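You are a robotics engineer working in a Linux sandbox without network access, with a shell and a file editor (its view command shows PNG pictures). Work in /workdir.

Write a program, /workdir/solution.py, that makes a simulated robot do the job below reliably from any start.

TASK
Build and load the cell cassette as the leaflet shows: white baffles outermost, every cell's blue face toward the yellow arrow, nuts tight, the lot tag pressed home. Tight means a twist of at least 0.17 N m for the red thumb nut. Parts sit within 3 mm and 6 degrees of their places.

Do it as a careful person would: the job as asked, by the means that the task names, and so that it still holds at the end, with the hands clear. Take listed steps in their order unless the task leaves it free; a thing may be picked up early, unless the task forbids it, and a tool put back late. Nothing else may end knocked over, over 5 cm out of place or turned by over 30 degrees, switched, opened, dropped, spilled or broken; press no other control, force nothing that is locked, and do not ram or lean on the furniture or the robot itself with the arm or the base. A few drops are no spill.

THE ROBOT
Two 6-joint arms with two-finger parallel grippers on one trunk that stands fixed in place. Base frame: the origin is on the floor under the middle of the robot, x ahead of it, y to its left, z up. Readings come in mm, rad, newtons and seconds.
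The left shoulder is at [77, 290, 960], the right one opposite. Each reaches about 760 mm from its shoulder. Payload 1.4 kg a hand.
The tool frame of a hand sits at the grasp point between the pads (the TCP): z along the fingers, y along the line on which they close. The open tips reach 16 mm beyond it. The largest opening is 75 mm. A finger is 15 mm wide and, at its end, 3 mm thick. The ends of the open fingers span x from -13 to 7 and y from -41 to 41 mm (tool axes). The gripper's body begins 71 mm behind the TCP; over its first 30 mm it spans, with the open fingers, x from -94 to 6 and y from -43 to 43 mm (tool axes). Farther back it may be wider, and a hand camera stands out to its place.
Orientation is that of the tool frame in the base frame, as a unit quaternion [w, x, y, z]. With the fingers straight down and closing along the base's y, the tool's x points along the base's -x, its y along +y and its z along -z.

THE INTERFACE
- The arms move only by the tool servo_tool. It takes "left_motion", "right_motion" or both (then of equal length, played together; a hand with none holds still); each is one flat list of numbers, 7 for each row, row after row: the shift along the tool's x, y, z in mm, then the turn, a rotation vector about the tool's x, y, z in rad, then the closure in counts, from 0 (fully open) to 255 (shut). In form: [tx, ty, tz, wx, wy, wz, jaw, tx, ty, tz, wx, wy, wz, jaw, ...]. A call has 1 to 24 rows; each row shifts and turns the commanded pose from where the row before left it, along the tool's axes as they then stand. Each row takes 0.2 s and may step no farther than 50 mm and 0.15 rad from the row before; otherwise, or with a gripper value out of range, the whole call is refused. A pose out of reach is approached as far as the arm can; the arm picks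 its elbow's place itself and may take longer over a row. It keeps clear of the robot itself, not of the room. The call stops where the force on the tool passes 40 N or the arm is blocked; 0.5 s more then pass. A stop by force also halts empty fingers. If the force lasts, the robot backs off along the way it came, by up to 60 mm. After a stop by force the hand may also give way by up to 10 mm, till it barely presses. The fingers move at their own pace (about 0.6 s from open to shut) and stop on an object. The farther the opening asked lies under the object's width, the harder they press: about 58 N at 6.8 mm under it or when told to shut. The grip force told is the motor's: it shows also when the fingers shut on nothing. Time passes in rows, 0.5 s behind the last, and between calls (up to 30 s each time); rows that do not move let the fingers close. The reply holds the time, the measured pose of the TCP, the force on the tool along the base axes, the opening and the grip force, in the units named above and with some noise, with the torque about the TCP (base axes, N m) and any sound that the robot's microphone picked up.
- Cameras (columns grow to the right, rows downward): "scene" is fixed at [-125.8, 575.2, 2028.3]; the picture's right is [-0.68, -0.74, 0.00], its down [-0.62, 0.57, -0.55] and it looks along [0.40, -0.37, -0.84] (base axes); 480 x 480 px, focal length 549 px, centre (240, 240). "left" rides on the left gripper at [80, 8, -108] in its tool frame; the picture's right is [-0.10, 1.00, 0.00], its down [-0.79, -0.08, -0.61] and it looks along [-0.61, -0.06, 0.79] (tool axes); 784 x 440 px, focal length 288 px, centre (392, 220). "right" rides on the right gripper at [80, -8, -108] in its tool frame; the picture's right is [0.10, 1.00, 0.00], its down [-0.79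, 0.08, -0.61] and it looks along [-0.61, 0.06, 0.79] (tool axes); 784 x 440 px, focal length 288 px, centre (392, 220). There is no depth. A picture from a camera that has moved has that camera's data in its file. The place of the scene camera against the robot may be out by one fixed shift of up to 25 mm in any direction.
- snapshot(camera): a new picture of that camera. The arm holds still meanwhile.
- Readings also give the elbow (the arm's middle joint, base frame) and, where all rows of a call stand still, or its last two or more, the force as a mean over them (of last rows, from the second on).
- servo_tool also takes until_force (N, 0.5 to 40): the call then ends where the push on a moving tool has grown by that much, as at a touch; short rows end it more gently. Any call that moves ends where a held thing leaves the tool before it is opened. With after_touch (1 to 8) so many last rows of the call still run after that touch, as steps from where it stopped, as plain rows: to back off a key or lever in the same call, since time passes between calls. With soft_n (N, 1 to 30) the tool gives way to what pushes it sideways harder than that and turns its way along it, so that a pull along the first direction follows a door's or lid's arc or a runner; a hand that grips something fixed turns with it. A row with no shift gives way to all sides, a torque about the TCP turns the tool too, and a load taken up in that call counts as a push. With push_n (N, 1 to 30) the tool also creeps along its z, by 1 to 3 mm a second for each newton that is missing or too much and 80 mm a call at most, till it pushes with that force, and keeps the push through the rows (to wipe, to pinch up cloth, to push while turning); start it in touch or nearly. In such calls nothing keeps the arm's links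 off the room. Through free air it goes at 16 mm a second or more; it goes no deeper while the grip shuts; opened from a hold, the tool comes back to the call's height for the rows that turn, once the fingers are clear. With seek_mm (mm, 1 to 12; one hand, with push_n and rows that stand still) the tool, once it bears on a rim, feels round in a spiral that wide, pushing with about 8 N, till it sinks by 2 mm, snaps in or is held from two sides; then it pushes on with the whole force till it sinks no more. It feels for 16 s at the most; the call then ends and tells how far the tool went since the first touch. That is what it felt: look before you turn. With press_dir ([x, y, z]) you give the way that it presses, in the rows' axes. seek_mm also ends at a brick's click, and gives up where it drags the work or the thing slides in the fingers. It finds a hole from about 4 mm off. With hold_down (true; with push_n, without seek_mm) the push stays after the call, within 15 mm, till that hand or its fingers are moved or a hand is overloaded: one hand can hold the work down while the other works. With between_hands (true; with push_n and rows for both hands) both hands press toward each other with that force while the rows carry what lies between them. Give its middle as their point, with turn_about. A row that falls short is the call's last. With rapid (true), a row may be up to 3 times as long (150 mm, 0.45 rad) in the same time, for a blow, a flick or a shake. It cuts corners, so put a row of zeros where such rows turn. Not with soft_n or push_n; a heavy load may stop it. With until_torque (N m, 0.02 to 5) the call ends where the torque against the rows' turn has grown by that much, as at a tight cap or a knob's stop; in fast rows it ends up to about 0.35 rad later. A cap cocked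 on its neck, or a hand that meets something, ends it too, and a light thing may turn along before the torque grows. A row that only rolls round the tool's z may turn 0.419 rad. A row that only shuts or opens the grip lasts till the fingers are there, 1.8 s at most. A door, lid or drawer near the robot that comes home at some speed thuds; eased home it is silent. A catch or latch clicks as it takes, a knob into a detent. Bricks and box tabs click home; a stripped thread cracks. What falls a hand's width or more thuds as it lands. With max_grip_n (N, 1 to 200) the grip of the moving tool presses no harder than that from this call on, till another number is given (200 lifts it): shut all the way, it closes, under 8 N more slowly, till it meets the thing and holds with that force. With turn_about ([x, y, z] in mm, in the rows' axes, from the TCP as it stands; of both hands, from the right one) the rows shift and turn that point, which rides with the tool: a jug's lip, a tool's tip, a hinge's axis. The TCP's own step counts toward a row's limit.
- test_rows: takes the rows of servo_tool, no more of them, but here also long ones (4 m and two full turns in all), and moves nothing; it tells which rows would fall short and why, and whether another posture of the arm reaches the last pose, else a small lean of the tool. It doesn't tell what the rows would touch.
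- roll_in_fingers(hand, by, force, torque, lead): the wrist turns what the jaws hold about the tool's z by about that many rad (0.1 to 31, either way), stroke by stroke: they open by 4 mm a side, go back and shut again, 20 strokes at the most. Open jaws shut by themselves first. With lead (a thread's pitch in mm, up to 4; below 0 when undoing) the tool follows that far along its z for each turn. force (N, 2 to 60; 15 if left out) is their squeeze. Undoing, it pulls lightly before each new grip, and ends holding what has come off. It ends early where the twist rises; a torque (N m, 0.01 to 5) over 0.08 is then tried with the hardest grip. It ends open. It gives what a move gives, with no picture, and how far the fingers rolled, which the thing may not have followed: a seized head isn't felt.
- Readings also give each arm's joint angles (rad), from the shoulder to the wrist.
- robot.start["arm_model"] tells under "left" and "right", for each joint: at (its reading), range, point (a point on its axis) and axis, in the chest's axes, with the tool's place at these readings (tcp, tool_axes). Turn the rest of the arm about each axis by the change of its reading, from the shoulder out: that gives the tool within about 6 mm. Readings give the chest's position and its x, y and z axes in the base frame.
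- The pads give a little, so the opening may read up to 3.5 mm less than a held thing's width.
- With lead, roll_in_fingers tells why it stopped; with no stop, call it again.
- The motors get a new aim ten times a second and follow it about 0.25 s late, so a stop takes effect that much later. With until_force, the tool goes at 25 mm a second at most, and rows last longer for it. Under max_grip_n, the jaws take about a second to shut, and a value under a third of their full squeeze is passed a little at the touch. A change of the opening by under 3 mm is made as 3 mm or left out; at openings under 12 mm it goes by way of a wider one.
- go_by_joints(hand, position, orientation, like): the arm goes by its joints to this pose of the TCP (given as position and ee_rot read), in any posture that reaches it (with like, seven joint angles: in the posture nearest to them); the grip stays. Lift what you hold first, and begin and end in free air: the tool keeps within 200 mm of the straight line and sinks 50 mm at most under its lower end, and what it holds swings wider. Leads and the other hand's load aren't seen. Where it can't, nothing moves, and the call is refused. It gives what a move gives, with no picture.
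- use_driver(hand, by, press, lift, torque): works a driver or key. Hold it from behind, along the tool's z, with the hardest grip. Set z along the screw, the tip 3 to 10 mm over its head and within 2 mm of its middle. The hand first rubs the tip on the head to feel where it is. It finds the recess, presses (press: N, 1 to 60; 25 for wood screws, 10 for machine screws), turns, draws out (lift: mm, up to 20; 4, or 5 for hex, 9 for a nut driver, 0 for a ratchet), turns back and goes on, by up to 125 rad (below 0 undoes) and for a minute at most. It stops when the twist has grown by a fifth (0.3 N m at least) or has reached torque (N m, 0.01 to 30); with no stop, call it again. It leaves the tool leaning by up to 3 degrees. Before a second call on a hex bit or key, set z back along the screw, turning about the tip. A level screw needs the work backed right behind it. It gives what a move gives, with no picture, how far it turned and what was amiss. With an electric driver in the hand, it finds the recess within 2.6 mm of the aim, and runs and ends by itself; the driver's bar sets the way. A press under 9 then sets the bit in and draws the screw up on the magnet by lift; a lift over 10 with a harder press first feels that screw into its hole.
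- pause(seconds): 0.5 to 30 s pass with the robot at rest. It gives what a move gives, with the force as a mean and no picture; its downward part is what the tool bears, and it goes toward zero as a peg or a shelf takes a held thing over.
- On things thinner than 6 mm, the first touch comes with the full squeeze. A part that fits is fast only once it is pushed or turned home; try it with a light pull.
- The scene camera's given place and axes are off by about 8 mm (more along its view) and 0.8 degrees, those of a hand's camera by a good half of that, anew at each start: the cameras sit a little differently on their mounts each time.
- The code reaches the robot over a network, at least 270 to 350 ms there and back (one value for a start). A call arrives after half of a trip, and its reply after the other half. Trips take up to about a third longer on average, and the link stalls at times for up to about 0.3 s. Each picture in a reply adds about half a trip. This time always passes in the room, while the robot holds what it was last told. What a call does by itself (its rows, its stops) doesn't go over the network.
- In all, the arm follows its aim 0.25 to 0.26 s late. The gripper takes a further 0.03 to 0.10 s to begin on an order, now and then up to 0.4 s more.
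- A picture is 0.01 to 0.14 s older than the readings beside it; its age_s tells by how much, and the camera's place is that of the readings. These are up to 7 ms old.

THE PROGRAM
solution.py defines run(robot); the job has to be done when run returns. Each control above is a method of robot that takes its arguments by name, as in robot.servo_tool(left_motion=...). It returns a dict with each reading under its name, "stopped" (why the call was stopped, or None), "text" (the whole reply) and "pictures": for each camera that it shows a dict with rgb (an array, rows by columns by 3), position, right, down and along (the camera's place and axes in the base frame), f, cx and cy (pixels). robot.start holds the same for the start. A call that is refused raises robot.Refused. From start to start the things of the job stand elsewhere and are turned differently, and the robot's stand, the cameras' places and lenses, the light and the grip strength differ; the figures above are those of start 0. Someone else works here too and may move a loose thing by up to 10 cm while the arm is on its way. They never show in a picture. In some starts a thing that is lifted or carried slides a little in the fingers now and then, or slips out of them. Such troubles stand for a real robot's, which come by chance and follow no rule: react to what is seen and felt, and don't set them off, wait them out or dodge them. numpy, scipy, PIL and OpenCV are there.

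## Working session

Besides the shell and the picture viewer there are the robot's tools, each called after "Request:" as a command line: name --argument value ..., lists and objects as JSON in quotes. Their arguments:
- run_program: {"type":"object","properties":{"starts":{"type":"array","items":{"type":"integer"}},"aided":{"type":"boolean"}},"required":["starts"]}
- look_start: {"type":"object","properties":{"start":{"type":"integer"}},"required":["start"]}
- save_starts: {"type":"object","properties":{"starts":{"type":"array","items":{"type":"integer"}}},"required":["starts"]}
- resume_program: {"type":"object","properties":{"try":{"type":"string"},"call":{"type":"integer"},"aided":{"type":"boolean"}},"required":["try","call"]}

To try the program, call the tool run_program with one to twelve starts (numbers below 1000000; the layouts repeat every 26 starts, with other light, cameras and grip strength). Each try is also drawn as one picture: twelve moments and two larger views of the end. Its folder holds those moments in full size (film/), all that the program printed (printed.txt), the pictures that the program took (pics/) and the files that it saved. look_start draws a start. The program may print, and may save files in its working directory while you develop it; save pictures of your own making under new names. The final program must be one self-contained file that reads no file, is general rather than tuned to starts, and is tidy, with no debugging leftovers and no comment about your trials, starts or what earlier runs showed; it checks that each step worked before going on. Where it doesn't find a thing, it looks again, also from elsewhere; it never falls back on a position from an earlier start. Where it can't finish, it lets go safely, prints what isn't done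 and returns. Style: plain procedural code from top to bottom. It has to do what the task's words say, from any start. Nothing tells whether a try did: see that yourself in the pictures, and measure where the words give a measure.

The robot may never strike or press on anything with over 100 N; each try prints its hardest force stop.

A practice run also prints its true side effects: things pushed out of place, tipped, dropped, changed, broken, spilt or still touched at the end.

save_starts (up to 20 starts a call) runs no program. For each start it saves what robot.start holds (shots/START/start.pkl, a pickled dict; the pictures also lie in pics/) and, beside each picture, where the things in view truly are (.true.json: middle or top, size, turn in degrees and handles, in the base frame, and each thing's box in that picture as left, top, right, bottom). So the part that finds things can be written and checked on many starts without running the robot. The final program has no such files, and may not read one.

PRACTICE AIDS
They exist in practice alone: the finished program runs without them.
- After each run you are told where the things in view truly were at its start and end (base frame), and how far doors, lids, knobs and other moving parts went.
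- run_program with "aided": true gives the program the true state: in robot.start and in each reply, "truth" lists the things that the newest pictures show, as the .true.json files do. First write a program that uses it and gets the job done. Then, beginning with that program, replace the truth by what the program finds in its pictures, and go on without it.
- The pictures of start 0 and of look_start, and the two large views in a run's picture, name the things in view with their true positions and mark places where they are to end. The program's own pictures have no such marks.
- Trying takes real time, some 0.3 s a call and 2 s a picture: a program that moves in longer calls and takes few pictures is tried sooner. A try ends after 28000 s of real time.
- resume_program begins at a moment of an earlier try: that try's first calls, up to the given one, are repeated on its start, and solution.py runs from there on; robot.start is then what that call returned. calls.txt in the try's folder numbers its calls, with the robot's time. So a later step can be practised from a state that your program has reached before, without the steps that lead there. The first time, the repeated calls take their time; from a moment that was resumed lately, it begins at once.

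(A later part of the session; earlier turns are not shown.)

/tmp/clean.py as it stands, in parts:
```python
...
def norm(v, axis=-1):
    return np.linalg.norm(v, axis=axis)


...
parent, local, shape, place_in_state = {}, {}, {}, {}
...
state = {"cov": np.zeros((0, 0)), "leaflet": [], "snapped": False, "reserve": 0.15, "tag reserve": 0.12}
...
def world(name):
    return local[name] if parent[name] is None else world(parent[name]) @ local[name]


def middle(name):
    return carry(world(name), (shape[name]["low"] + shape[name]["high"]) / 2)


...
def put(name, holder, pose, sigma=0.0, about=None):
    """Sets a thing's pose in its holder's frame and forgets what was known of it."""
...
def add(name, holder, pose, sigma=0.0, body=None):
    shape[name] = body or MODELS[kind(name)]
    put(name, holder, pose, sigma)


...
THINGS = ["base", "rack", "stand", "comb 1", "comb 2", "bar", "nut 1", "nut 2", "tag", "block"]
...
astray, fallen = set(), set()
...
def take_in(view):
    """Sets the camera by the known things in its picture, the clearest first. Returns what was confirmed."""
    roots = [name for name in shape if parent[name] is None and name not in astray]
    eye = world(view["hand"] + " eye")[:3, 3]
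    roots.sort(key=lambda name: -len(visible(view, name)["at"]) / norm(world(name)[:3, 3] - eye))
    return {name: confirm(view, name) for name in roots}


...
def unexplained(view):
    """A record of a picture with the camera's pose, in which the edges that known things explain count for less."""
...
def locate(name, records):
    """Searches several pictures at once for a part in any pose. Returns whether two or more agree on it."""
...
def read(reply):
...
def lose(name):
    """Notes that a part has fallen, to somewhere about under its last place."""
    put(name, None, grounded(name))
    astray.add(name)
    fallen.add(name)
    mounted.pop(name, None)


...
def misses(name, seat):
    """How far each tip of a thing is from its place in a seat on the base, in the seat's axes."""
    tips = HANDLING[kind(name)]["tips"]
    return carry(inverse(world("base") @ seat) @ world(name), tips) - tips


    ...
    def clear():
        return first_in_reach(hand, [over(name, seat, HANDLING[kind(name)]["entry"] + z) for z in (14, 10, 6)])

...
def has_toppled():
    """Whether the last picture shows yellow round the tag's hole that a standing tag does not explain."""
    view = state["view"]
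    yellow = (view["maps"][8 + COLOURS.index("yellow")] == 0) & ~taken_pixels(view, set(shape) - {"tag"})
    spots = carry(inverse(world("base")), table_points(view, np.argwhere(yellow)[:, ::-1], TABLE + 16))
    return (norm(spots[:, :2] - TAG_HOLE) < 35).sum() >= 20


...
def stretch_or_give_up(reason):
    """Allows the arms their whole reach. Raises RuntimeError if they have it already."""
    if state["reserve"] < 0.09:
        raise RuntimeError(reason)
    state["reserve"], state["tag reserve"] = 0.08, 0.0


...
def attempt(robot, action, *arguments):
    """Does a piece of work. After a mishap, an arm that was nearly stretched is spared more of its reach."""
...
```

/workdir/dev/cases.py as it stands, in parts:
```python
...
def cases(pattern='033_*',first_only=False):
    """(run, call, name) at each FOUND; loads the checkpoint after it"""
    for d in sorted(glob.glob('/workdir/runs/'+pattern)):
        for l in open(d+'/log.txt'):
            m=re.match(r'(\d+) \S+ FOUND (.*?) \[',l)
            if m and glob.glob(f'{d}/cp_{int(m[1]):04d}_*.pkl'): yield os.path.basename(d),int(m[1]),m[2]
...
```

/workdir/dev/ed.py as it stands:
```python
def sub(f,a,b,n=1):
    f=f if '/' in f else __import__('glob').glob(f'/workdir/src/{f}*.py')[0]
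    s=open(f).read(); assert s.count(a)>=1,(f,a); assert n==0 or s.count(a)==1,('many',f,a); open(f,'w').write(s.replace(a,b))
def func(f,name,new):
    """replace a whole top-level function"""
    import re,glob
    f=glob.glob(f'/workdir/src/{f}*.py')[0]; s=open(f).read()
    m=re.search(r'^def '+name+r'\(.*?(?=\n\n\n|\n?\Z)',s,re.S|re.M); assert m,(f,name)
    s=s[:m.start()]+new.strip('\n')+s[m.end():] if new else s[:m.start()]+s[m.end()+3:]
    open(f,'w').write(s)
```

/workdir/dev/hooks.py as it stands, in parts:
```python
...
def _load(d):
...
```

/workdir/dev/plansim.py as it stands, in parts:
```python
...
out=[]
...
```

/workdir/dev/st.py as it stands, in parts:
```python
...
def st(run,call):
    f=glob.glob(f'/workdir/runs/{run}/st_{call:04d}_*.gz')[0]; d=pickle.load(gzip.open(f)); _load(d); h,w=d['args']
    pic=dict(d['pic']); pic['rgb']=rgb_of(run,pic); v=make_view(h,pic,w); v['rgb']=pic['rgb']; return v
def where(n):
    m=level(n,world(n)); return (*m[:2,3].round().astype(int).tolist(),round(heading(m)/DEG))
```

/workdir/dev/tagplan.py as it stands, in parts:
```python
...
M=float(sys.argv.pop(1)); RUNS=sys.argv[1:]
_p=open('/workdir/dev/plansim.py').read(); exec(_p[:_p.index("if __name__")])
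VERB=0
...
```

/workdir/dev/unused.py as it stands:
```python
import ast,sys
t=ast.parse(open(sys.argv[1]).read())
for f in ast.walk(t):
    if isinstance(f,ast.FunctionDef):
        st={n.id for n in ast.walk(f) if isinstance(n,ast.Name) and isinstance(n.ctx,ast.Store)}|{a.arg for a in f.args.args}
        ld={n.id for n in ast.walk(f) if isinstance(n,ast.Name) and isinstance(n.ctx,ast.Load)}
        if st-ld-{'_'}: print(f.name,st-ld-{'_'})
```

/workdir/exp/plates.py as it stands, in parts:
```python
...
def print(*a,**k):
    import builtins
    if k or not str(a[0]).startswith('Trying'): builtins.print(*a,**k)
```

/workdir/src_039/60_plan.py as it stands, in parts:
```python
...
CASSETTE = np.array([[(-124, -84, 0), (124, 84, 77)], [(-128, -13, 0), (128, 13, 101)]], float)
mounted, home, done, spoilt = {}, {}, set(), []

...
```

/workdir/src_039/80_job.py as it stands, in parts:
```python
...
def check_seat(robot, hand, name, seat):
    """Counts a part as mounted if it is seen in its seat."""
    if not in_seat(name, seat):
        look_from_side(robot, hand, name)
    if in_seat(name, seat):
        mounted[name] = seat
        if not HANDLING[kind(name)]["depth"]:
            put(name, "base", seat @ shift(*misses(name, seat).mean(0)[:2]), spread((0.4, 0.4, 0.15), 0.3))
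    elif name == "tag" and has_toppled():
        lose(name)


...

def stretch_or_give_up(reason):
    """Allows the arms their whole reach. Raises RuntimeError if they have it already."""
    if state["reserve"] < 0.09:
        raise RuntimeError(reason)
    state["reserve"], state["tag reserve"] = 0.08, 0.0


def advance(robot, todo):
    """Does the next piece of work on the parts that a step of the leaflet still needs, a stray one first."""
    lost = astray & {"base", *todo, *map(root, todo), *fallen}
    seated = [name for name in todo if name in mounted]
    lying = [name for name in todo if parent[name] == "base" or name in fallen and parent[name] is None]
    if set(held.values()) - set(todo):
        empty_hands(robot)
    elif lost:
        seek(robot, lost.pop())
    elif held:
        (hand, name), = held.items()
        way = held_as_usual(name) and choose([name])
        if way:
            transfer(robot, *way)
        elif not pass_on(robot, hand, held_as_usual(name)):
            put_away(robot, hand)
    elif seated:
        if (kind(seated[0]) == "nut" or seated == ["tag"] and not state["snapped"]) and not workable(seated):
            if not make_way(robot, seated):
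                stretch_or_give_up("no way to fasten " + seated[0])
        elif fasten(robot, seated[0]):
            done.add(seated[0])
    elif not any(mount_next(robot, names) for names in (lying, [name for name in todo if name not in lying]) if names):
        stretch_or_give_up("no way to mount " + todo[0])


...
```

```bash
cd /workdir && export OMP_NUM_THREADS=1 OPENBLAS_NUM_THREADS=1; cat dev/ed.py; cat src/47_fallen.py; grep -n "def confirm" -A32 src/40_vision.py; grep -n "def take_in" -A40 src/40_vision.py; cat dev/plansim.py
```

```text
def sub(f,a,b,n=1):
    f=f if '/' in f else __import__('glob').glob(f'/workdir/src/{f}*.py')[0]
    s=open(f).read(); assert s.count(a)>=1,(f,a); assert n==0 or s.count(a)==1,('many',f,a); open(f,'w').write(s.replace(a,b))
def func(f,name,new):
    """replace a whole top-level function"""
    import re,glob
    f=glob.glob(f'/workdir/src/{f}*.py')[0]; s=open(f).read()
    m=re.search(r'^def '+name+r'\(.*?(?=\n\n\n|\n?\Z)',s,re.S|re.M); assert m,(f,name)
    s=s[:m.start()]+new.strip('\n')+s[m.end():] if new else s[:m.start()]+s[m.end()+3:]
    open(f,'w').write(s)


# ---------------------------------------------------------------- finding a part that has fallen

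def over_table(points, margin=12):
    """Which points are over the work area or near it."""
    return on_safe_table(points[..., None, :2], 130) & before_leaflet(points, margin)


def depth_map(view):
    """For every second pixel: how far ahead of the camera known things are; zero where the room beyond the table shows."""
    pixels = np.mgrid[:view["image"].shape[1]:2, :view["image"].shape[0]:2].T
    rays = np.dstack([(pixels - view["centre"]) / view["f"], np.ones(pixels.shape[:2])])
    depth = np.full(pixels.shape[:2], np.inf)
    for name in set(shape) - astray:
        camera = inverse(world(name)) @ world(view["hand"] + " eye")
        for solid, planes in zip(shape[name]["solids"], shape[name]["planes"]):
            corners = (project(view, carry(inverse(camera), solid)) / 2).astype(int).clip(0)
            window = tuple(map(slice, corners.min(0)[::-1], corners.max(0)[::-1] + 1))
            rate = rays[window] @ (planes[:, :3] @ camera[:3, :3]).T
            t = -(planes @ camera[:, 3]) / rate
            near, far = np.where(rate < 0, t, 0).max(-1).clip(0), np.where(rate > 0, t, np.inf).min(-1)
            depth[window] = np.minimum(depth[window], np.where(near < far, near, np.inf))
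    beyond = ~over_table(table_points(view, pixels.reshape(-1, 2), TABLE)).reshape(depth.shape)
    return np.where(beyond & np.isinf(depth), 0, depth)


def unexplained(view):
    """A record of a picture with the camera's pose, in which the edges that known things explain count for less."""
    back, known = inverse(world(view["hand"] + " eye")), np.zeros(view["maps"][:8].shape, np.uint8)
    sample = gathered(inverse(back), {name: visible(view, name) for name in set(shape) - astray})
    lines = np.stack([project(view, sample["at"] + k * sample["along"]) for k in (-0.5, 0.5)], 1).round().astype(np.int32)
    for k, mask in enumerate(known):
        cv2.polylines(mask, list(lines[directions(sample["at"], sample["along"]) == k]), False, 1, 3)
    edges = view["maps"][:8] == 0
    edges &= ~(edges & (known > 0)).any(0)
    maps = view["maps"].astype(np.float16)
    maps[:8] = np.minimum([distances(mask) for mask in edges], maps[:8] + 1.2)
    return dict(view, back=back, maps=maps, depth=depth_map(view), free=distances(edges.any(0)) < 12)


def coloured_edges(name, count):
    """So many edge samples of a part, each with one coloured face beside it."""
    body = shape[name]
    i, j = rng.permutation(np.argwhere(body["paint"] >= 0))[:count].T
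    return {"at": body["at"][i], "along": body["along"][i], "probes": body["probes"][i, j], "paint": body["paint"][i, j],
            "normal": body["normals"][i, j], "other": body["normals"][i, 1 - j] * body["smooth"][i, None]}


def look_of(sample, rots):
    """The colours of the samples at many rotations: pale faces look white from above and grey from the side."""
    white, grey = COLOURS.index("white"), COLOURS.index("grey")
    return np.where(np.isin(sample["paint"], (white, grey)),
                    np.where(rots[:, 2] @ sample["normal"].T > 0.6, white, grey), sample["paint"])


def support(record, sample, rots, ats, blur):
    """For many poses of a part: the share of its samples that should show in a record, and the share that do."""
    paint, eye = look_of(sample, rots), np.einsum("kji,kj->ki", rots, inverse(record["back"])[:3, 3] - ats)
    facing, beyond = (eye @ sample[key].T - (sample[key] * sample["at"]).sum(1) for key in ("normal", "other"))
    rots, ats = (record["back"][:3, :3] @ rots).transpose(0, 2, 1), carry(record["back"], ats)[:, None]
    points, blur = sample["at"] @ rots + ats, np.maximum(1.3, blur * record["f"] / norm(ats))
    shown, met = (facing > 0.1 * norm(eye)[:, None]) & (beyond <= 0), 1.0
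    for where, layer in ((points, directions(points, sample["along"] @ rots)), (sample["probes"] @ rots + ats, 8 + paint)):
        uv = project(record, where).round().astype(int)
        shown &= in_picture(record, uv)
        u, v = uv[..., 0] * shown, uv[..., 1] * shown
        shown &= where[..., 2] < record["depth"][v // 2, u // 2] + 1
        met = met / (1 + (record["maps"][layer, v, u] / blur) ** 2)
    return shown.mean(1), (shown * met).mean(1)


def is_double(name, middles):
    """At which of these places the middle of a part would be inside a like one."""
    half, double = np.maximum((shape[name]["high"] - shape[name]["low"]) / 2, 10), np.zeros(middles.shape[:-1], bool)
    for other in set(shape) - astray - {name}:
        if (shape[other]["high"] == shape[name]["high"]).all():
            double |= (abs((middles - middle(other)) @ world(other)[:3, :3]) < half).all(-1)
    return double


def plausible(name, rots, ats, within):
    """Which of many poses of a part are over the table and this near its last place."""
    points = rng.choice(shape[name]["at"], 20) @ rots.swapaxes(1, 2) + ats[:, None]
    middles = ats + rots @ (shape[name]["low"] + shape[name]["high"]) / 2
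    return over_table(points, 0).all(1) & (points[..., 2].min(1) > TABLE - 8) & ~is_double(name, middles) \
        & (norm(middles - middle(name)) < within)


def guesses(record, name, count):
    """Random poses of a part over the table in which it would show its colour beside an unexplained edge."""
    sample, rests = coloured_edges(name, 200), np.array(RESTS[kind(name)])[:, :3, :3]
    rots = (Rotation.from_rotvec(np.outer(rng.uniform(-math.pi, math.pi, count), UP))
            * Rotation.from_rotvec(rng.normal(size=(count, 3)) * rng.uniform(-0.2, 0.7, (count, 1)).clip(0))
            ).as_matrix() @ rng.choice(rests, count)
    k = (rots[:, 2] @ sample["normal"].T + rng.uniform(size=(count, 200))).argmax(1)
    paint, probes = look_of(sample, rots)[np.arange(count), k], np.einsum("kij,kj->ki", rots, sample["probes"][k])
    heights = TABLE + rng.uniform(-40, 90, count).clip(0) - (rots[:, 2] @ sample["at"].T).min(1) + probes[:, 2]
    ats = np.full((count, 3), np.nan)
    for colour in np.unique(paint):
        pixels = np.argwhere((record["maps"][8 + colour] == 0) & record["free"])[:, ::-1]
        if len(pixels):
            spots = table_points(record, pixels, TABLE + 30, inverse(record["back"]))
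            weights = 1 / (100 + norm(spots - middle(name))) ** 3
            pixels = rng.choice(pixels, (paint == colour).sum(), p=weights / weights.sum())
            ats[paint == colour] = table_points(record, pixels, heights[paint == colour], inverse(record["back"]))
    return rots, ats - probes


def locate(name, records):
    """Searches several pictures at once for a part in any pose. Returns whether two or more agree on it."""
    rots, ats = map(np.concatenate, zip(*(guesses(record, name, 40000 // len(records)) for record in records)))
    centre = (shape[name]["low"] + shape[name]["high"]) / 2
    radius = norm(shape[name]["high"] - centre)
    size = 4 + 0.07 * radius
    for count in (150, 100, 60, 40, 24, 12, 6, 3, 1):
        usable = plausible(name, rots, ats, 900 if kind(name) in ROUND else 120 + 30 * len(records))
        if not usable.any():
            return False
        rots, ats, sample = rots[usable], ats[usable], coloured_edges(name, 100 if count > 50 else 300)
        shown, met = np.array([support(record, sample, rots, ats, 0.5 * size) for record in records]).swapaxes(0, 1)
        score, best = (met - 0.25 * shown).sum(0), []
        for _ in range(count):
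            best.append(k := score.argmax())
            score[norm(ats - ats[k]) + 0.7 * radius * norm(rots - rots[k], (1, 2)) < 1.5 * size] = -np.inf
        steps = rng.normal(size=(count, 50, 6)) * size * rng.uniform(size=(count, 50, 1)) / np.repeat((1, radius), 3)
        steps[:, 0] = 0
        if count < 10:
            steps[:, 1:4] = np.dstack([np.zeros((count, 3, 3)), math.pi * rots[best].swapaxes(1, 2)])
        moved = Rotation.from_rotvec(steps[..., 3:].reshape(-1, 3)).as_matrix() @ np.repeat(rots[best], 50, 0)
        rots, ats = moved, ((ats + rots @ centre)[best, None] + steps[..., :3]).reshape(-1, 3) - moved @ centre
        size *= 0.78
    shown, met = shown[:, k], met[:, k]
    note("LOCATE", name, ats[0] + rots[0] @ centre, rots[0][2], shown, met / (shown + 1e-6))
    if ((shown > 0.3 * shown.max()) & (met > 0.4 * shown)).sum() < 2 or met.sum() < 0.4 * shown.sum():
        return False
    put(name, None, frame(rots[0], ats[0]), spread(2, 2))
    right_way_up(name)
    return True
"""plansim.py run ... : runs the job logic with ideal skills from a survey checkpoint"""
exec(open('/workdir/dev/st.py').read())
out=[]
def wake(r): pass
def survey(r): pass
def examine(r,n): return True
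def park(r,h): pass
def recover(r): pass
def pick(r,hand,name,hold,how): put(name,hand,inverse(hold)); held[hand]=name; out.append(f'aside {name} {where0[name]}' )
def set_down(r,hand,spot): n=held.pop(hand); put(n,None,spot); out[-1]+=f'->{where(n)}'
def transfer(r,name,hand,hold,seat): put(name,'base',seat); mounted[name]=seat
def fasten(r,n): return True
def drag(robot,way,blockers,handle,hand,hold):
    name=root(handle)
    for other in blockers:
        if not stop_over(robot, other, list(footprint(name, way, 14)), False): out.append('NOPLACE '+other); raise LookupError("no place for " + other)
    a=where(name); put(name,None,way[-1]); out.append(f'DRAG {name} {a}->{where(name)} by {handle} {hand} [{len(done)}]')
def travel(r,hand,pose): set_joints(hand,joints_in_reach(hand,pose))
def park(r,hand): travel(r,hand,mirrored(hand,330,460,970,0,5))
def take(r,hand,name,hold,how): put(name,hand,inverse(hold)); held[hand]=name; out.append('H'+hand[0])
def set_jaws(*a,**k): pass
back_off=check_hold=slide=arrive=expect=set_jaws
def look(*a,**k): return {}
def inspect(r,n,*a,**k):
    if n in astray: astray.discard(n); out.append(f'RAKED {n} {where(n)} {dict(held)}')
def pick(r,hand,name,hold,how):
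    travel(r,hand,ABOVE@world(name)@hold); put(name,hand,inverse(hold)); held[hand]=name; out.append(f'aside {name} {where0.get(name)}')
def set_down(r,hand,spot): n=held.pop(hand); put(n,None,spot); out[-1]+=f'->{where(n)}'; park(r,hand)
def transfer(r,name,hand,hold,seat): put(name,'base',seat); mounted[name]=seat; held.pop(hand,None); park(r,hand)
if __name__=='__main__':
  VERB=int(os.environ.get('V',0))
  for r in sys.argv[1:]:
    cp(r,'survey'); c=np.concatenate([footprint(n,world(n)) for n in THINGS]); state['table']=c.min(0)-(0,80),c.max(0)+(0,80); out.clear(); t=time.time(); where0={n:where(n) for n in THINGS}
    try: work(None); res='OK'
    except RuntimeError as e: res='FAIL '+str(e)
    print(r,res,round(time.time()-t),'s:',' | '.join(out),flush=True)
```

```bash
cd /workdir && export OMP_NUM_THREADS=1 OPENBLAS_NUM_THREADS=1; grep -n "def confirm" -A36 src/*.py | cut -d- -f3- | head -60; grep -n "def take_in" -A45 src/*.py | cut -d- -f3- | head -70; grep -n "def right_way_up" -A22 src/*.py | cut -d- -f3-; grep -n "^RESTS" -A14 src/*.py | cut -d- -f3-
```

```text
src/45_find.py:68:def confirm(view, name):
    """Fits a thing with what it holds, looking farther off while the fit is poor, and keeps a good result.

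    A fallen part may also lie the other way round. Each later fit must be clearly better. Returns
    whether the thing is there, or None if too little of it shows.
    """
    start, needed, best = remember(), 0.0, None
    flips = half_turns(name) if name in fallen and parent[name] is None else []
    for doubt, flip in [(0, None), (1, None)] + [(1, flip) for flip in flips] + [(4, None)]:
        if flip is not None:
            relabel(name, flip)
            right_way_up(name)
        unsettle(view, name, doubt)
        quality, length = rating(fit(view, with_contents(name)))
        note("  fit", name, doubt, flip is not None, quality, length) if length else 0
        weight = length if parent[name] not in HANDS else 50 if kind(name) == "nut" else 120
        enough = 0.6 if length > 1500 and not doubt else 0.68 + 0.02 * doubt
        if quality > enough and length > 25 and weight * (quality - 0.5) > needed and not is_double(name, middle(name)):
            needed, best = weight * (quality - 0.47) + 6, remember()
        restore(start)
        if length <= 25 and not doubt:
            return None
        if best and quality > 0.85:
            break
    if best:
        restore(best)
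        view["anchored"] |= parent[name] is None and length > 200
        if kind(name) == "comb" and parent[name] != "base":
            count_teeth(view, name)
    return bool(best)


def taken_pixels(view, but):
    """The part of the picture that known things and the hands take up."""
    mask = np.zeros(view["image"].shape[:2], np.uint8)
    for name in set(shape) - set(but):
        for solid in shape[name]["solids"]:
src/45_find.py:221:def take_in(view):
    """Sets the camera by the known things in its picture, the clearest first. Returns what was confirmed."""
    roots = [name for name in shape if parent[name] is None and name not in astray]
    eye = world(view["hand"] + " eye")[:3, 3]
    roots.sort(key=lambda name: -len(visible(view, name)["at"]) / norm(world(name)[:3, 3] - eye))
    return {name: confirm(view, name) for name in roots}


def white_feet(view):
    """Where something white that is no part seems to stand on the table, as the leaflet does."""
    white = (view["maps"][8 + COLOURS.index("white")] == 0) & ~taken_pixels(view, ())
    white = cv2.morphologyEx(white.astype(np.uint8), cv2.MORPH_OPEN, np.ones((5, 5))) > 0
    feet = table_points(view, np.argwhere(white & (view["maps"][8 + COLOURS.index("table")] < 4))[:, ::-1], TABLE)
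    return feet[(feet[:, 0] > 560) & (feet[:, 0] < 900) & (abs(feet[:, 1]) < 450), :2]


def count_blue(view):
    """For both faces of the plate in each slot of the rack: how many spots look blue, and how many show."""
    tally, camera = np.zeros((9, 2, 2)), world(view["hand"] + " eye")
    eye = carry(inverse(world("rack")), camera[:3, 3])
    for slot, (face, k) in itertools.product(range(9), enumerate((-1, 1))):
        spots = np.array(list(itertools.product([PITCH * (slot - 4) + 4.5 * k], range(-54, 55, 9), range(30, 67, 4))))
        if (eye - spots[0])[0] * k > 0.2 * norm(eye - spots[0]):
            spots = spots[unhidden("rack", spots, camera[:3, 3], shape)]
            uv = project(view, carry(inverse(camera) @ world("rack"), spots)).round().astype(int)
            u, v = uv[in_picture(view, uv)].T
            tally[slot, face] = (view["maps"][8 + COLOURS.index("blue"), v, u] < 1.2).sum(), len(u)
    return tally


def sort_plates(tally):
    """The seven plates with a blue face are the cells. Returns whether the colours were clear."""
    blue = tally[..., 0] / (tally[..., 1] + 5)
    order = np.argsort(-blue.max(1))
    note("blue", blue.T.ravel())
    for name, slot in zip(PLATES, order):
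        put(name, "rack", shift(PITCH * (slot - 4), 0, 8) @ turn(Z, math.pi * blue[slot].argmax()), IN_SLOT)
    return blue[order[6]].max() > 2 * blue[order[7]].max() + 0.1
src/45_find.py:166:def right_way_up(name):
    """Of the poses in which a part looks the same, takes the one that its grasps are made for."""
    up = world(name)[2]
    if kind(name) in ROUND:
        relabel(name, turn(Z, math.atan2(-up[1], -up[0])))
    elif kind(name) in ("cell", "baffle", "bar") and up[2] < 0:
        relabel(name, shift(z=shape[name]["high"][2]) @ turn(X, math.pi))


def find(view, name, within=np.inf):
    """Searches the picture for a thing that stands on the table, with what it holds, this far from where it was."""
    known, memory, holder, eye = name in shape, remember(), parent.get(name), view["hand"] + " eye"
    if not known:
        add(name, None, np.eye(4))
        for part, pose in CONTENTS.get(name, {}).items():
            add(part, name, pose, IN_SLOT)
    names, before, facing = with_contents(name), world(name)[:2, 3], world(name)[:3, 0] * known
    parent[name] = None
    fresh, best, arms, taken = remember(), (0.0, None), arm_jacobians(), taken_pixels(view, names)
    for rest in RESTS["tag"] if name == "tag" else [np.eye(4)]:
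        restore(fresh)
        local[name] = rest
        sample = gathered(np.eye(4), {n: exposed(n, (0, 0, 1e6), names) for n in names})
src/45_find.py:11:RESTS = {name: [resting(name, turn(axis, angle * DEG)) for angle in angles] for name, axis, angles in (
    ("tag", Y, (90, 180)), ("nut", Y, (0, 40, 90, 180)), ("comb", X, (0, 90, -90, 180)), ("bar", X, (0, 90)),
    ("end plate", Y, (0, 90, -90)), ("cell", Y, (0, 90, -90)), ("baffle", Y, (0, 90, -90)))}
ROUND = ("tag", "nut")
PLATES = [f"cell {k}" for k in range(1, 8)] + ["baffle 1", "baffle 2"]
CONTENTS = {"rack": {name: shift(PITCH * (k - 4), 0, 8) for k, name in enumerate(PLATES)},
            "stand": {"end plate 1": shift(-27, 0, 8), "end plate 2": shift(27, 0, 8)}}
THINGS = ["base", "rack", "stand", "comb 1", "comb 2", "bar", "nut 1", "nut 2", "tag", "block"]
IN_SLOT = spread((0.3, 1.5, 0.2), (0.1, 0.7, 0.3))
IN_GRIP = spread((1.0, 0.15, 1.0), (0.4, 1.0, 0.4))
SLIP = spread((1.5, 0.25, 1.5), (0.7, 2.3, 0.7))
astray, fallen = set(), set()


def rating(result):
```

```bash
cd /workdir && export OMP_NUM_THREADS=1 OPENBLAS_NUM_THREADS=1; cat > /tmp/e.py <<'EOF'
exec(open('/workdir/dev/ed.py').read())
sub('80','''    """Counts a part as mounted if it is seen in its seat."""''','''    """Counts a part as mounted if it is seen in its seat. A tag that is not in its hole has fallen."""''')
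sub('80','''    elif name == "tag" and has_toppled():''','''    elif name == "tag" and (has_toppled() or norm(misses(name, seat)[0, :2]) > 6):''')
func('80','stretch_or_give_up','''
def rethink(reason, names):
    """With no way in sight: first allows the arms their whole reach, then has the loose parts sought afresh.

    Raises RuntimeError if none of that helps.
    """
    impasses.append(reason)
    if impasses.count(reason) > 4:
        raise RuntimeError(reason)
    if impasses.count(reason) % 2 == 0:
        for name in names:
            if parent[name] in (None, "base") and name not in mounted:
                lose(name)
    state["reserve"], state["tag reserve"] = 0.08, 0.0
''')
sub('80','stretch_or_give_up("no way to fasten " + seated[0])','rethink("no way to fasten " + seated[0], seated)')
sub('80','stretch_or_give_up("no way to mount " + todo[0])','rethink("no way to mount " + todo[0], todo)')
sub('60','mounted, home, done, spoilt = {}, {}, set(), []','mounted, home, done, spoilt, impasses = {}, {}, set(), [], []')
EOF
python /tmp/e.py; grep -n "_EXTRA" -B1 -A12 dev/hooks.py | head -50
cat > /tmp/t171.py <<'EOF'
exec(open('/workdir/dev/plansim.py').read().split("if __name__")[0]); VERB=0
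R='039_start171'
# find the tag from the real pictures
recs=[]
for c in (164,166):
    v=st(R,c); take_in(v); lose('tag'); recs.append(unexplained(v))
print('located',locate('tag',recs), middle('tag'), world('tag')[2,:3])
P=world('tag'); 
for seed in range(2):
    _load(pickle.load(open('/workdir/runs/'+R+'/cp_0170_tag.pkl','rb')))
    rng=np.random.default_rng(seed)
    put('tag',None,P); fallen.add('tag'); out.clear(); where0={n:where(n) for n in THINGS}; t=time.time()
    for k in range(8):
        if 'tag' in done: break
        attempt(None,advance,['tag'])
        print(k,out,world('tag')[2,:3].round(2),round(time.time()-t),flush=True); out.clear()
EOF
timeout 560 python /tmp/t171.py
```

```text
9-    print(_calls[0],state.get('reply',{}).get('time_s'),*[round(float(x),2) if isinstance(x,(float,np.floating)) else x for x in a],file=_log,flush=True)
10:_EXTRA=('mounted','astray','done','home','fallen')
11-_DICTS=('parent','local','place_in_state','arm_error','joints','seen_from','table_colour','listed_mount','listed_shift','aim','meant','taut','droop','closure','opening','held')
12-def _dump():
13-    g=globals(); d={k:dict(g[k]) for k in _DICTS}; d['shape']=list(shape)
14-    d['state']={k:(v if k!='reply' else {a:b for a,b in v.items() if a not in('pictures','arm_model')}) for k,v in state.items() if k not in('view','truth')}
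15:    for k in _EXTRA: d[k]=g[k]
16-    return d
17-def _load(d):
18-    g=globals()
19-    if 'left body' not in shape:
20-        listed_mount.update(d['listed_mount'])
21-        for h in HANDS: add_hand(h)
22-    keep={n:(parent[n],local[n]) for n in shape if n not in d['parent'] and kind(n) not in MODELS}
23-    for k in _DICTS: g[k].clear(); g[k].update(d.get(k,{h:np.zeros(3) for h in HANDS}))
24-    for n in list(shape):
25-        if n not in d['shape'] and n not in keep: del shape[n]
26-    for n in d['shape']:
27-        if n not in shape: shape[n]=MODELS[kind(n)]
--
29-    for n in keep: put(n,*keep[n])
30:    for k in g.get('_EXTRA',()):
31-        g[k].clear(); (g[k].extend if isinstance(g[k],list) else g[k].update)(d.get(k,()))
32-def checkpoint(label):
33-    note('CHECKPOINT',label,'wall',int(time.time()-_t0),'cpu',int(time.process_time())); _last[0]=state['reply']['time_s']; pickle.dump(_dump(),open(f'cp_{_calls[0]:04d}_{label.replace(" ","")}.pkl','wb'))
34-_mv=make_view
35-def make_view(hand,pic,width):
36-    import gzip
37-    d=_dump(); d['pic']={k:v for k,v in pic.items() if k!='rgb'}; d['args']=(hand,width)
38-    if _calls[0] not in _n:
39-        with gzip.open(f'st_{_calls[0]:04d}_{hand}.gz','wb',1) as f: pickle.dump(d,f)
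40-    _n.append(_calls[0])
41-    v=_mv(hand,pic,width); v['rgb']=pic['rgb']; v['call']=_calls[0]; return v
42-_TN={'cell':'solar','baffle':'baffle','end plate':'end plate','comb':'comb','bar':'bar','nut':'nut','tag':'tag'}
located True [382.7  337.85 751.76] [-0.06 -0.   -1.  ]
0 ['aside tag (383, 338, -91)->(411, 671, -29)'] [-0.  0. -1.] 17
1 ['aside tag (383, 338, -91)->(420, 3, -53)'] [-0.97  0.   -0.24] 20
2 ['aside tag (383, 338, -91)->(491, -352, -122)'] [-1.  0.  0.] 20
3 [] [0. 0. 1.] 20
4 [] [0. 0. 1.] 21
0 ['aside tag (383, 338, -91)->(365, 675, 141)'] [-0.  0. -1.] 16
1 ['aside tag (383, 338, -91)->(382, 532, -64)'] [-0.97  0.   -0.24] 20
2 ['aside tag (383, 338, -91)->(370, 656, 154)'] [-1.  0.  0.] 21
3 [] [0. 0. 1.] 21
4 [] [0. 0. 1.] 21
```

```bash
cd /workdir && export OMP_NUM_THREADS=1 OPENBLAS_NUM_THREADS=1; grep -n "rethink\|impasses" src/*.py; cat final.py; python final.py; python dev/unused.py solution.py; awk 'length>124' solution.py | wc -l; wc -l solution.py; df -h /workdir | tail -1; du -sh runs
```

```text
src/60_plan.py:12:mounted, home, done, spoilt, impasses = {}, {}, set(), [], []
src/80_job.py:166:def rethink(reason, names):
src/80_job.py:171:    impasses.append(reason)
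src/80_job.py:172:    if impasses.count(reason) > 4:
src/80_job.py:174:    if impasses.count(reason) % 2 == 0:
src/80_job.py:200:                rethink("no way to fasten " + seated[0], seated)
src/80_job.py:204:        rethink("no way to mount " + todo[0], todo)
"""final.py: solution.py from src without the development calls"""
import ast,glob,sys
src=''.join(open(f).read() for f in sorted(glob.glob('/workdir/src/*.py')))
lines=src.split('\n'); drop=set()
for n in ast.walk(ast.parse(src)):
    if isinstance(n,ast.Expr):
        v=n.value.body if isinstance(n.value,ast.IfExp) else n.value
        if isinstance(v,ast.Call) and getattr(v.func,'id','') in ('note','trace','checkpoint'): drop|=set(range(n.lineno-1,n.end_lineno))
out='\n'.join(l for i,l in enumerate(lines) if i not in drop)
compile(out,'solution.py','exec'); open(sys.argv[1] if sys.argv[1:] else '/workdir/solution.py','w').write(out)
0
3070 solution.py
/dev/vda        252G  6.0G   76G   8% /
4.2G	runs
```

```bash
cd /workdir && cat src/55_survey.py; sed -n 1,60p src/10_math.py
```

```text
# ---------------------------------------------------------------- looking round

LOOKOUTS = [(270, 90, 980, -10, 5), (450, 180, 980, -5, 25), (300, 340, 990, 0, 5), (400, 480, 980, -10, 20)]


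def picture(robot, hand):
    """A picture of a hand's camera, taken again if the arm was still moving, with the hand and its opening."""
    for _ in range(3):
        shot = robot.snapshot(camera=hand)["pictures"][hand]
        if stride(camera_pose(hand, shot) @ inverse(listed_mount[hand]), forward(hand, joints[hand])) < 3:
            break
        note("RETAKE", stride(camera_pose(hand, shot) @ inverse(listed_mount[hand]), forward(hand, joints[hand])))
        rest(robot, hand)
    return hand, shot, opening[hand]


def near_lookout(hand, lookout, scatter):
    poses = [mirrored(hand, *lookout + d * scatter) for d in rng.uniform(-1, 1, (20, 5)) * (30, 70, 15, 25, 8)]
    return next((pose for pose in poses if leeway(joints_for(hand, pose)) > 0), mirrored(hand, *lookout))


def fit_fingers(view):
    """Finds a camera's mount from the open fingers in its picture: the best of several fits."""
    start, results = remember(), []
    for _ in range(4):
        restore(start)
        results.append((rating(fit(view, [view["hand"] + " finger a", view["hand"] + " finger b"]))[0], remember()))
    restore(max(results, key=lambda result: result[0])[1])
    note("fingers", view["hand"], [round(float(r[0]), 2) for r in results])


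def wake(robot):
    """Sets up both arms and their cameras."""
    for hand in HANDS:
        tool, first = read_pose(robot.start, hand), robot.start["pictures"][hand]
        listed_shift[hand] = first["position"] - carry(tool, (80, 8 * SIDE[hand], -108))
        listed_mount[hand] = inverse(tool) @ camera_pose(hand, first)
        add_hand(hand)
    read(robot.start)
    for hand in HANDS:
        lose_aim(hand)
        closure[hand] = 0.0
        fit_fingers(make_view(hand, robot.start["pictures"][hand], opening[hand]))


def find_missing(view):
    take_in(view)
    for name in THINGS:
        if name not in shape and (name == "base" or "base" in shape):
            find(view, name)


def place_leaflet(feet):
    """The leaflet as obstacles: it leans back from the longest straight row of its feet."""
    strips = [feet[abs(feet[:, 1] - y) < 10] for y in range(-440, 441, 20)]
    row = np.array([np.median(strip, 0) @ (1, 1j) for strip in strips if len(strip) > 12])
    rows = [row[abs(((row - a) * abs(b - a) / (b - a)).imag) < 5] for a, b in itertools.combinations(row, 2)]
    if not rows:
        return []
    a, *_, b = max(rows, key=len)
    return [obstacle(on_table(a.real, a.imag, np.angle(b - a) - math.pi / 2) @ turn(Y, 0.2),
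                     np.array([[(-3, -20, 0), (120, abs(b - a) + 20, 400)]]))]


def review(shots):
    """Fits the pictures once more, now that the errors of the arms are roughly known."""
    recentre()
    feet, tally = [np.zeros((0, 2))], np.zeros((9, 2, 2))
    for shot in shots:
        view = make_view(*shot)
        if any(take_in(view).values()):
            feet.append(white_feet(view))
            tally += count_blue(view)
        trace(view, "review")
    read(state["reply"])
    state["leaflet"] = place_leaflet(np.concatenate(feet))
    return sort_plates(tally)


def level(name, pose):
    """The level frame on the table under a thing, whose x runs along its longest side."""
    sides = pose[:2, :3] * (shape[name]["high"] - shape[name]["low"])
    return on_table(*pose[:2, 3], math.atan2(*sides[::-1, norm(sides, 0).argmax()]))


def footprint(name, poses, margin=0.0):
    """The four corners of the patch of table that a thing covers, with all it holds, at one or many like poses."""
    first = poses.reshape(-1, 4, 4)[0]
    rest = inverse(level(name, first)) @ first
    points = np.concatenate([carry(rest @ inverse(world(name)) @ world(part), np.concatenate(shape[part]["solids"]))
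                             for part in family(name)])
    (x0, y0, _), (x1, y1, _) = points.min(0) - margin, points.max(0) + margin
    corners = np.array([(x0, y0, 0, 1), (x1, y0, 0, 1), (x1, y1, 0, 1), (x0, y1, 0, 1)])
    return np.swapaxes(poses @ inverse(rest) @ corners.T, -1, -2)[..., :2]


def survey(robot):
    """Looks over the table with both hands, and again from other places while something is missing.

    The patch that the things span, and a hand's width at its sides, is noted as safe table.
    """
    shots = []
    for attempt, hand in itertools.product(range(4), HANDS):
        park(robot, OTHER[hand])
        set_jaws(robot, hand, 0)
        for lookout in LOOKOUTS:
            travel(robot, hand, near_lookout(hand, lookout, attempt > 0))
            shots.append(picture(robot, hand))
            find_missing(make_view(*shots[-1]))
            if len(shots) >= 2 * len(LOOKOUTS) and all(name in shape for name in THINGS) and review(shots):
                corners = np.concatenate([footprint(name, world(name)) for name in THINGS])
                state["table"], state["rack"] = (corners.min(0) - (0, 80), corners.max(0) + (0, 80)), world("rack")
                return
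    raise RuntimeError("not found: " + (", ".join(name for name in THINGS if name not in shape) or "seven blue faces"))
"""Builds and loads the cell cassette.

Every part has a small model made of convex solids. The hand cameras fit these models to the edges
and colours in their pictures, and one Kalman filter keeps the poses of the parts together with the
errors of the arms and of the camera mounts. Lengths are in mm, angles in rad unless they say
otherwise, and a pose is a 4 x 4 matrix.
"""
import contextlib
import itertools
import math

import cv2
import numpy as np
from scipy.optimize import linear_sum_assignment
from scipy.spatial import ConvexHull
from scipy.spatial.transform import Rotation

HANDS = ("left", "right")
SIDE = {"left": 1, "right": -1}
OTHER = {"left": "right", "right": "left"}
TABLE = 740.0
DEG = math.pi / 180
X, Y, Z = 0, 1, 2
rng = np.random.default_rng(0)


# ---------------------------------------------------------------- poses

def frame(rot, at):
    m = np.eye(4)
    m[:3, :3], m[:3, 3] = rot, at
    return m


def shift(x=0.0, y=0.0, z=0.0):
    m = np.eye(4)
    m[:3, 3] = x, y, z
    return m


def turn(axis, angle):
    i, j = (axis + 1) % 3, (axis + 2) % 3
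    m = np.eye(4)
    m[i, i] = m[j, j] = math.cos(angle)
    m[j, i] = math.sin(angle)
    m[i, j] = -m[j, i]
    return m


def on_table(x, y, yaw):
    return shift(x, y, TABLE) @ turn(Z, yaw)


def inverse(m):
    return frame(m[:3, :3].T, -m[:3, :3].T @ m[:3, 3])


def carry(m, points):
    return np.asarray(points, float) @ m[:3, :3].T + m[:3, 3]
```

```bash
cd /workdir && rm -rf src_040 && cp -r src src_040 && python - <<'EOF'
import ast,builtins,symtable
s=open('solution.py').read()
top=symtable.symtable(s,'s','exec'); defined={x.get_name() for x in top.get_symbols() if x.is_assigned() or x.is_imported() or x.is_namespace()}
bad=set()
def walk(t):
    for x in t.get_symbols():
        if x.is_global() and x.is_referenced() and x.get_name() not in defined and not hasattr(builtins,x.get_name()): bad.add(x.get_name())
    for c in t.get_children(): walk(c)
walk(top); print('undefined:',bad)
EOF
grep -n -E "open\(|pickle|truth|note\(|trace\(|checkpoint|print\(" solution.py; grep -n "#" solution.py | grep -v -- "-----" | head; md5sum solution.py
```

```text
undefined: set()
1519:def footprint(name, poses, margin=0.0):
1544:                corners = np.concatenate([footprint(name, world(name)) for name in THINGS])
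1692:    on_base = parent[name] == "base" or name in fallen and apart(*(footprint(n, world(n)) for n in (name, "base"))) < 0
1723:    return np.trace(local[name][:3, :3] @ HANDLING[kind(name)]["grasps"][:, :3, :3], axis1=1, axis2=2).max() > 2.75
1899:    poses = poses[on_safe_table(footprint(name, poses))]
1900:    patches, clear = footprint(name, poses), np.full(len(poses), 50.0)
1901:    for patch in [footprint(other, world(other)) for other in lying_about(name)] + list(avoid):
1912:    patches = footprint(name, poses, 15)
1915:        free &= apart(patches, footprint(other, world(other))) > 0
2497:    lying, sides = level(name, world(name)), norm(np.diff(footprint(name, world(name))[:3], axis=0))
2543:        gaps = apart(footprint(name, way)[:, None],
2544:                     np.array([footprint(other, world(other)) for other in lying_about(name) if other != stick]))
2565:    patch, *others = (footprint(thing, world(thing)) for thing in [name] + lying_about(name))
2570:        patches = footprint(name, way)
2660:    patches, blocked = footprint(name, ways), {}
2663:        gaps = apart(patches, footprint(other, world(other)))
2736:        if not stop_over(robot, other, list(footprint(name, way, 14)), False):
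2775:    others.sort(key=lambda other: apart(*(footprint(n, world(n)) for n in (name, other))))
2782:            if frees and stop_over(robot, other, [footprint(name, world(name), 90)], False):
2791:    if not len(ways) or apart(0.1 * patch + 0.9 * patch.mean(0), footprint(name, pose)) < -25:
2793:    gained = np.minimum(apart(patch, footprint(name, ways[:, -1])), 50) - apart(patch, footprint(name, pose))
2800:    patch, surroundings = (footprint(name, world(name), margin) for margin in (0, 90))
2801:    gaps = {other: apart(patch, footprint(other, world(other))) for other in lying_about(name)}
3034:        print("Trying again:", trouble)
3063:        print("Giving up:", trouble)
3070:    print("Not done: " + ", ".join(missing) if missing else "The cassette is built and loaded.")
cd32ed3313678059bf11585155bedf58  solution.py
```

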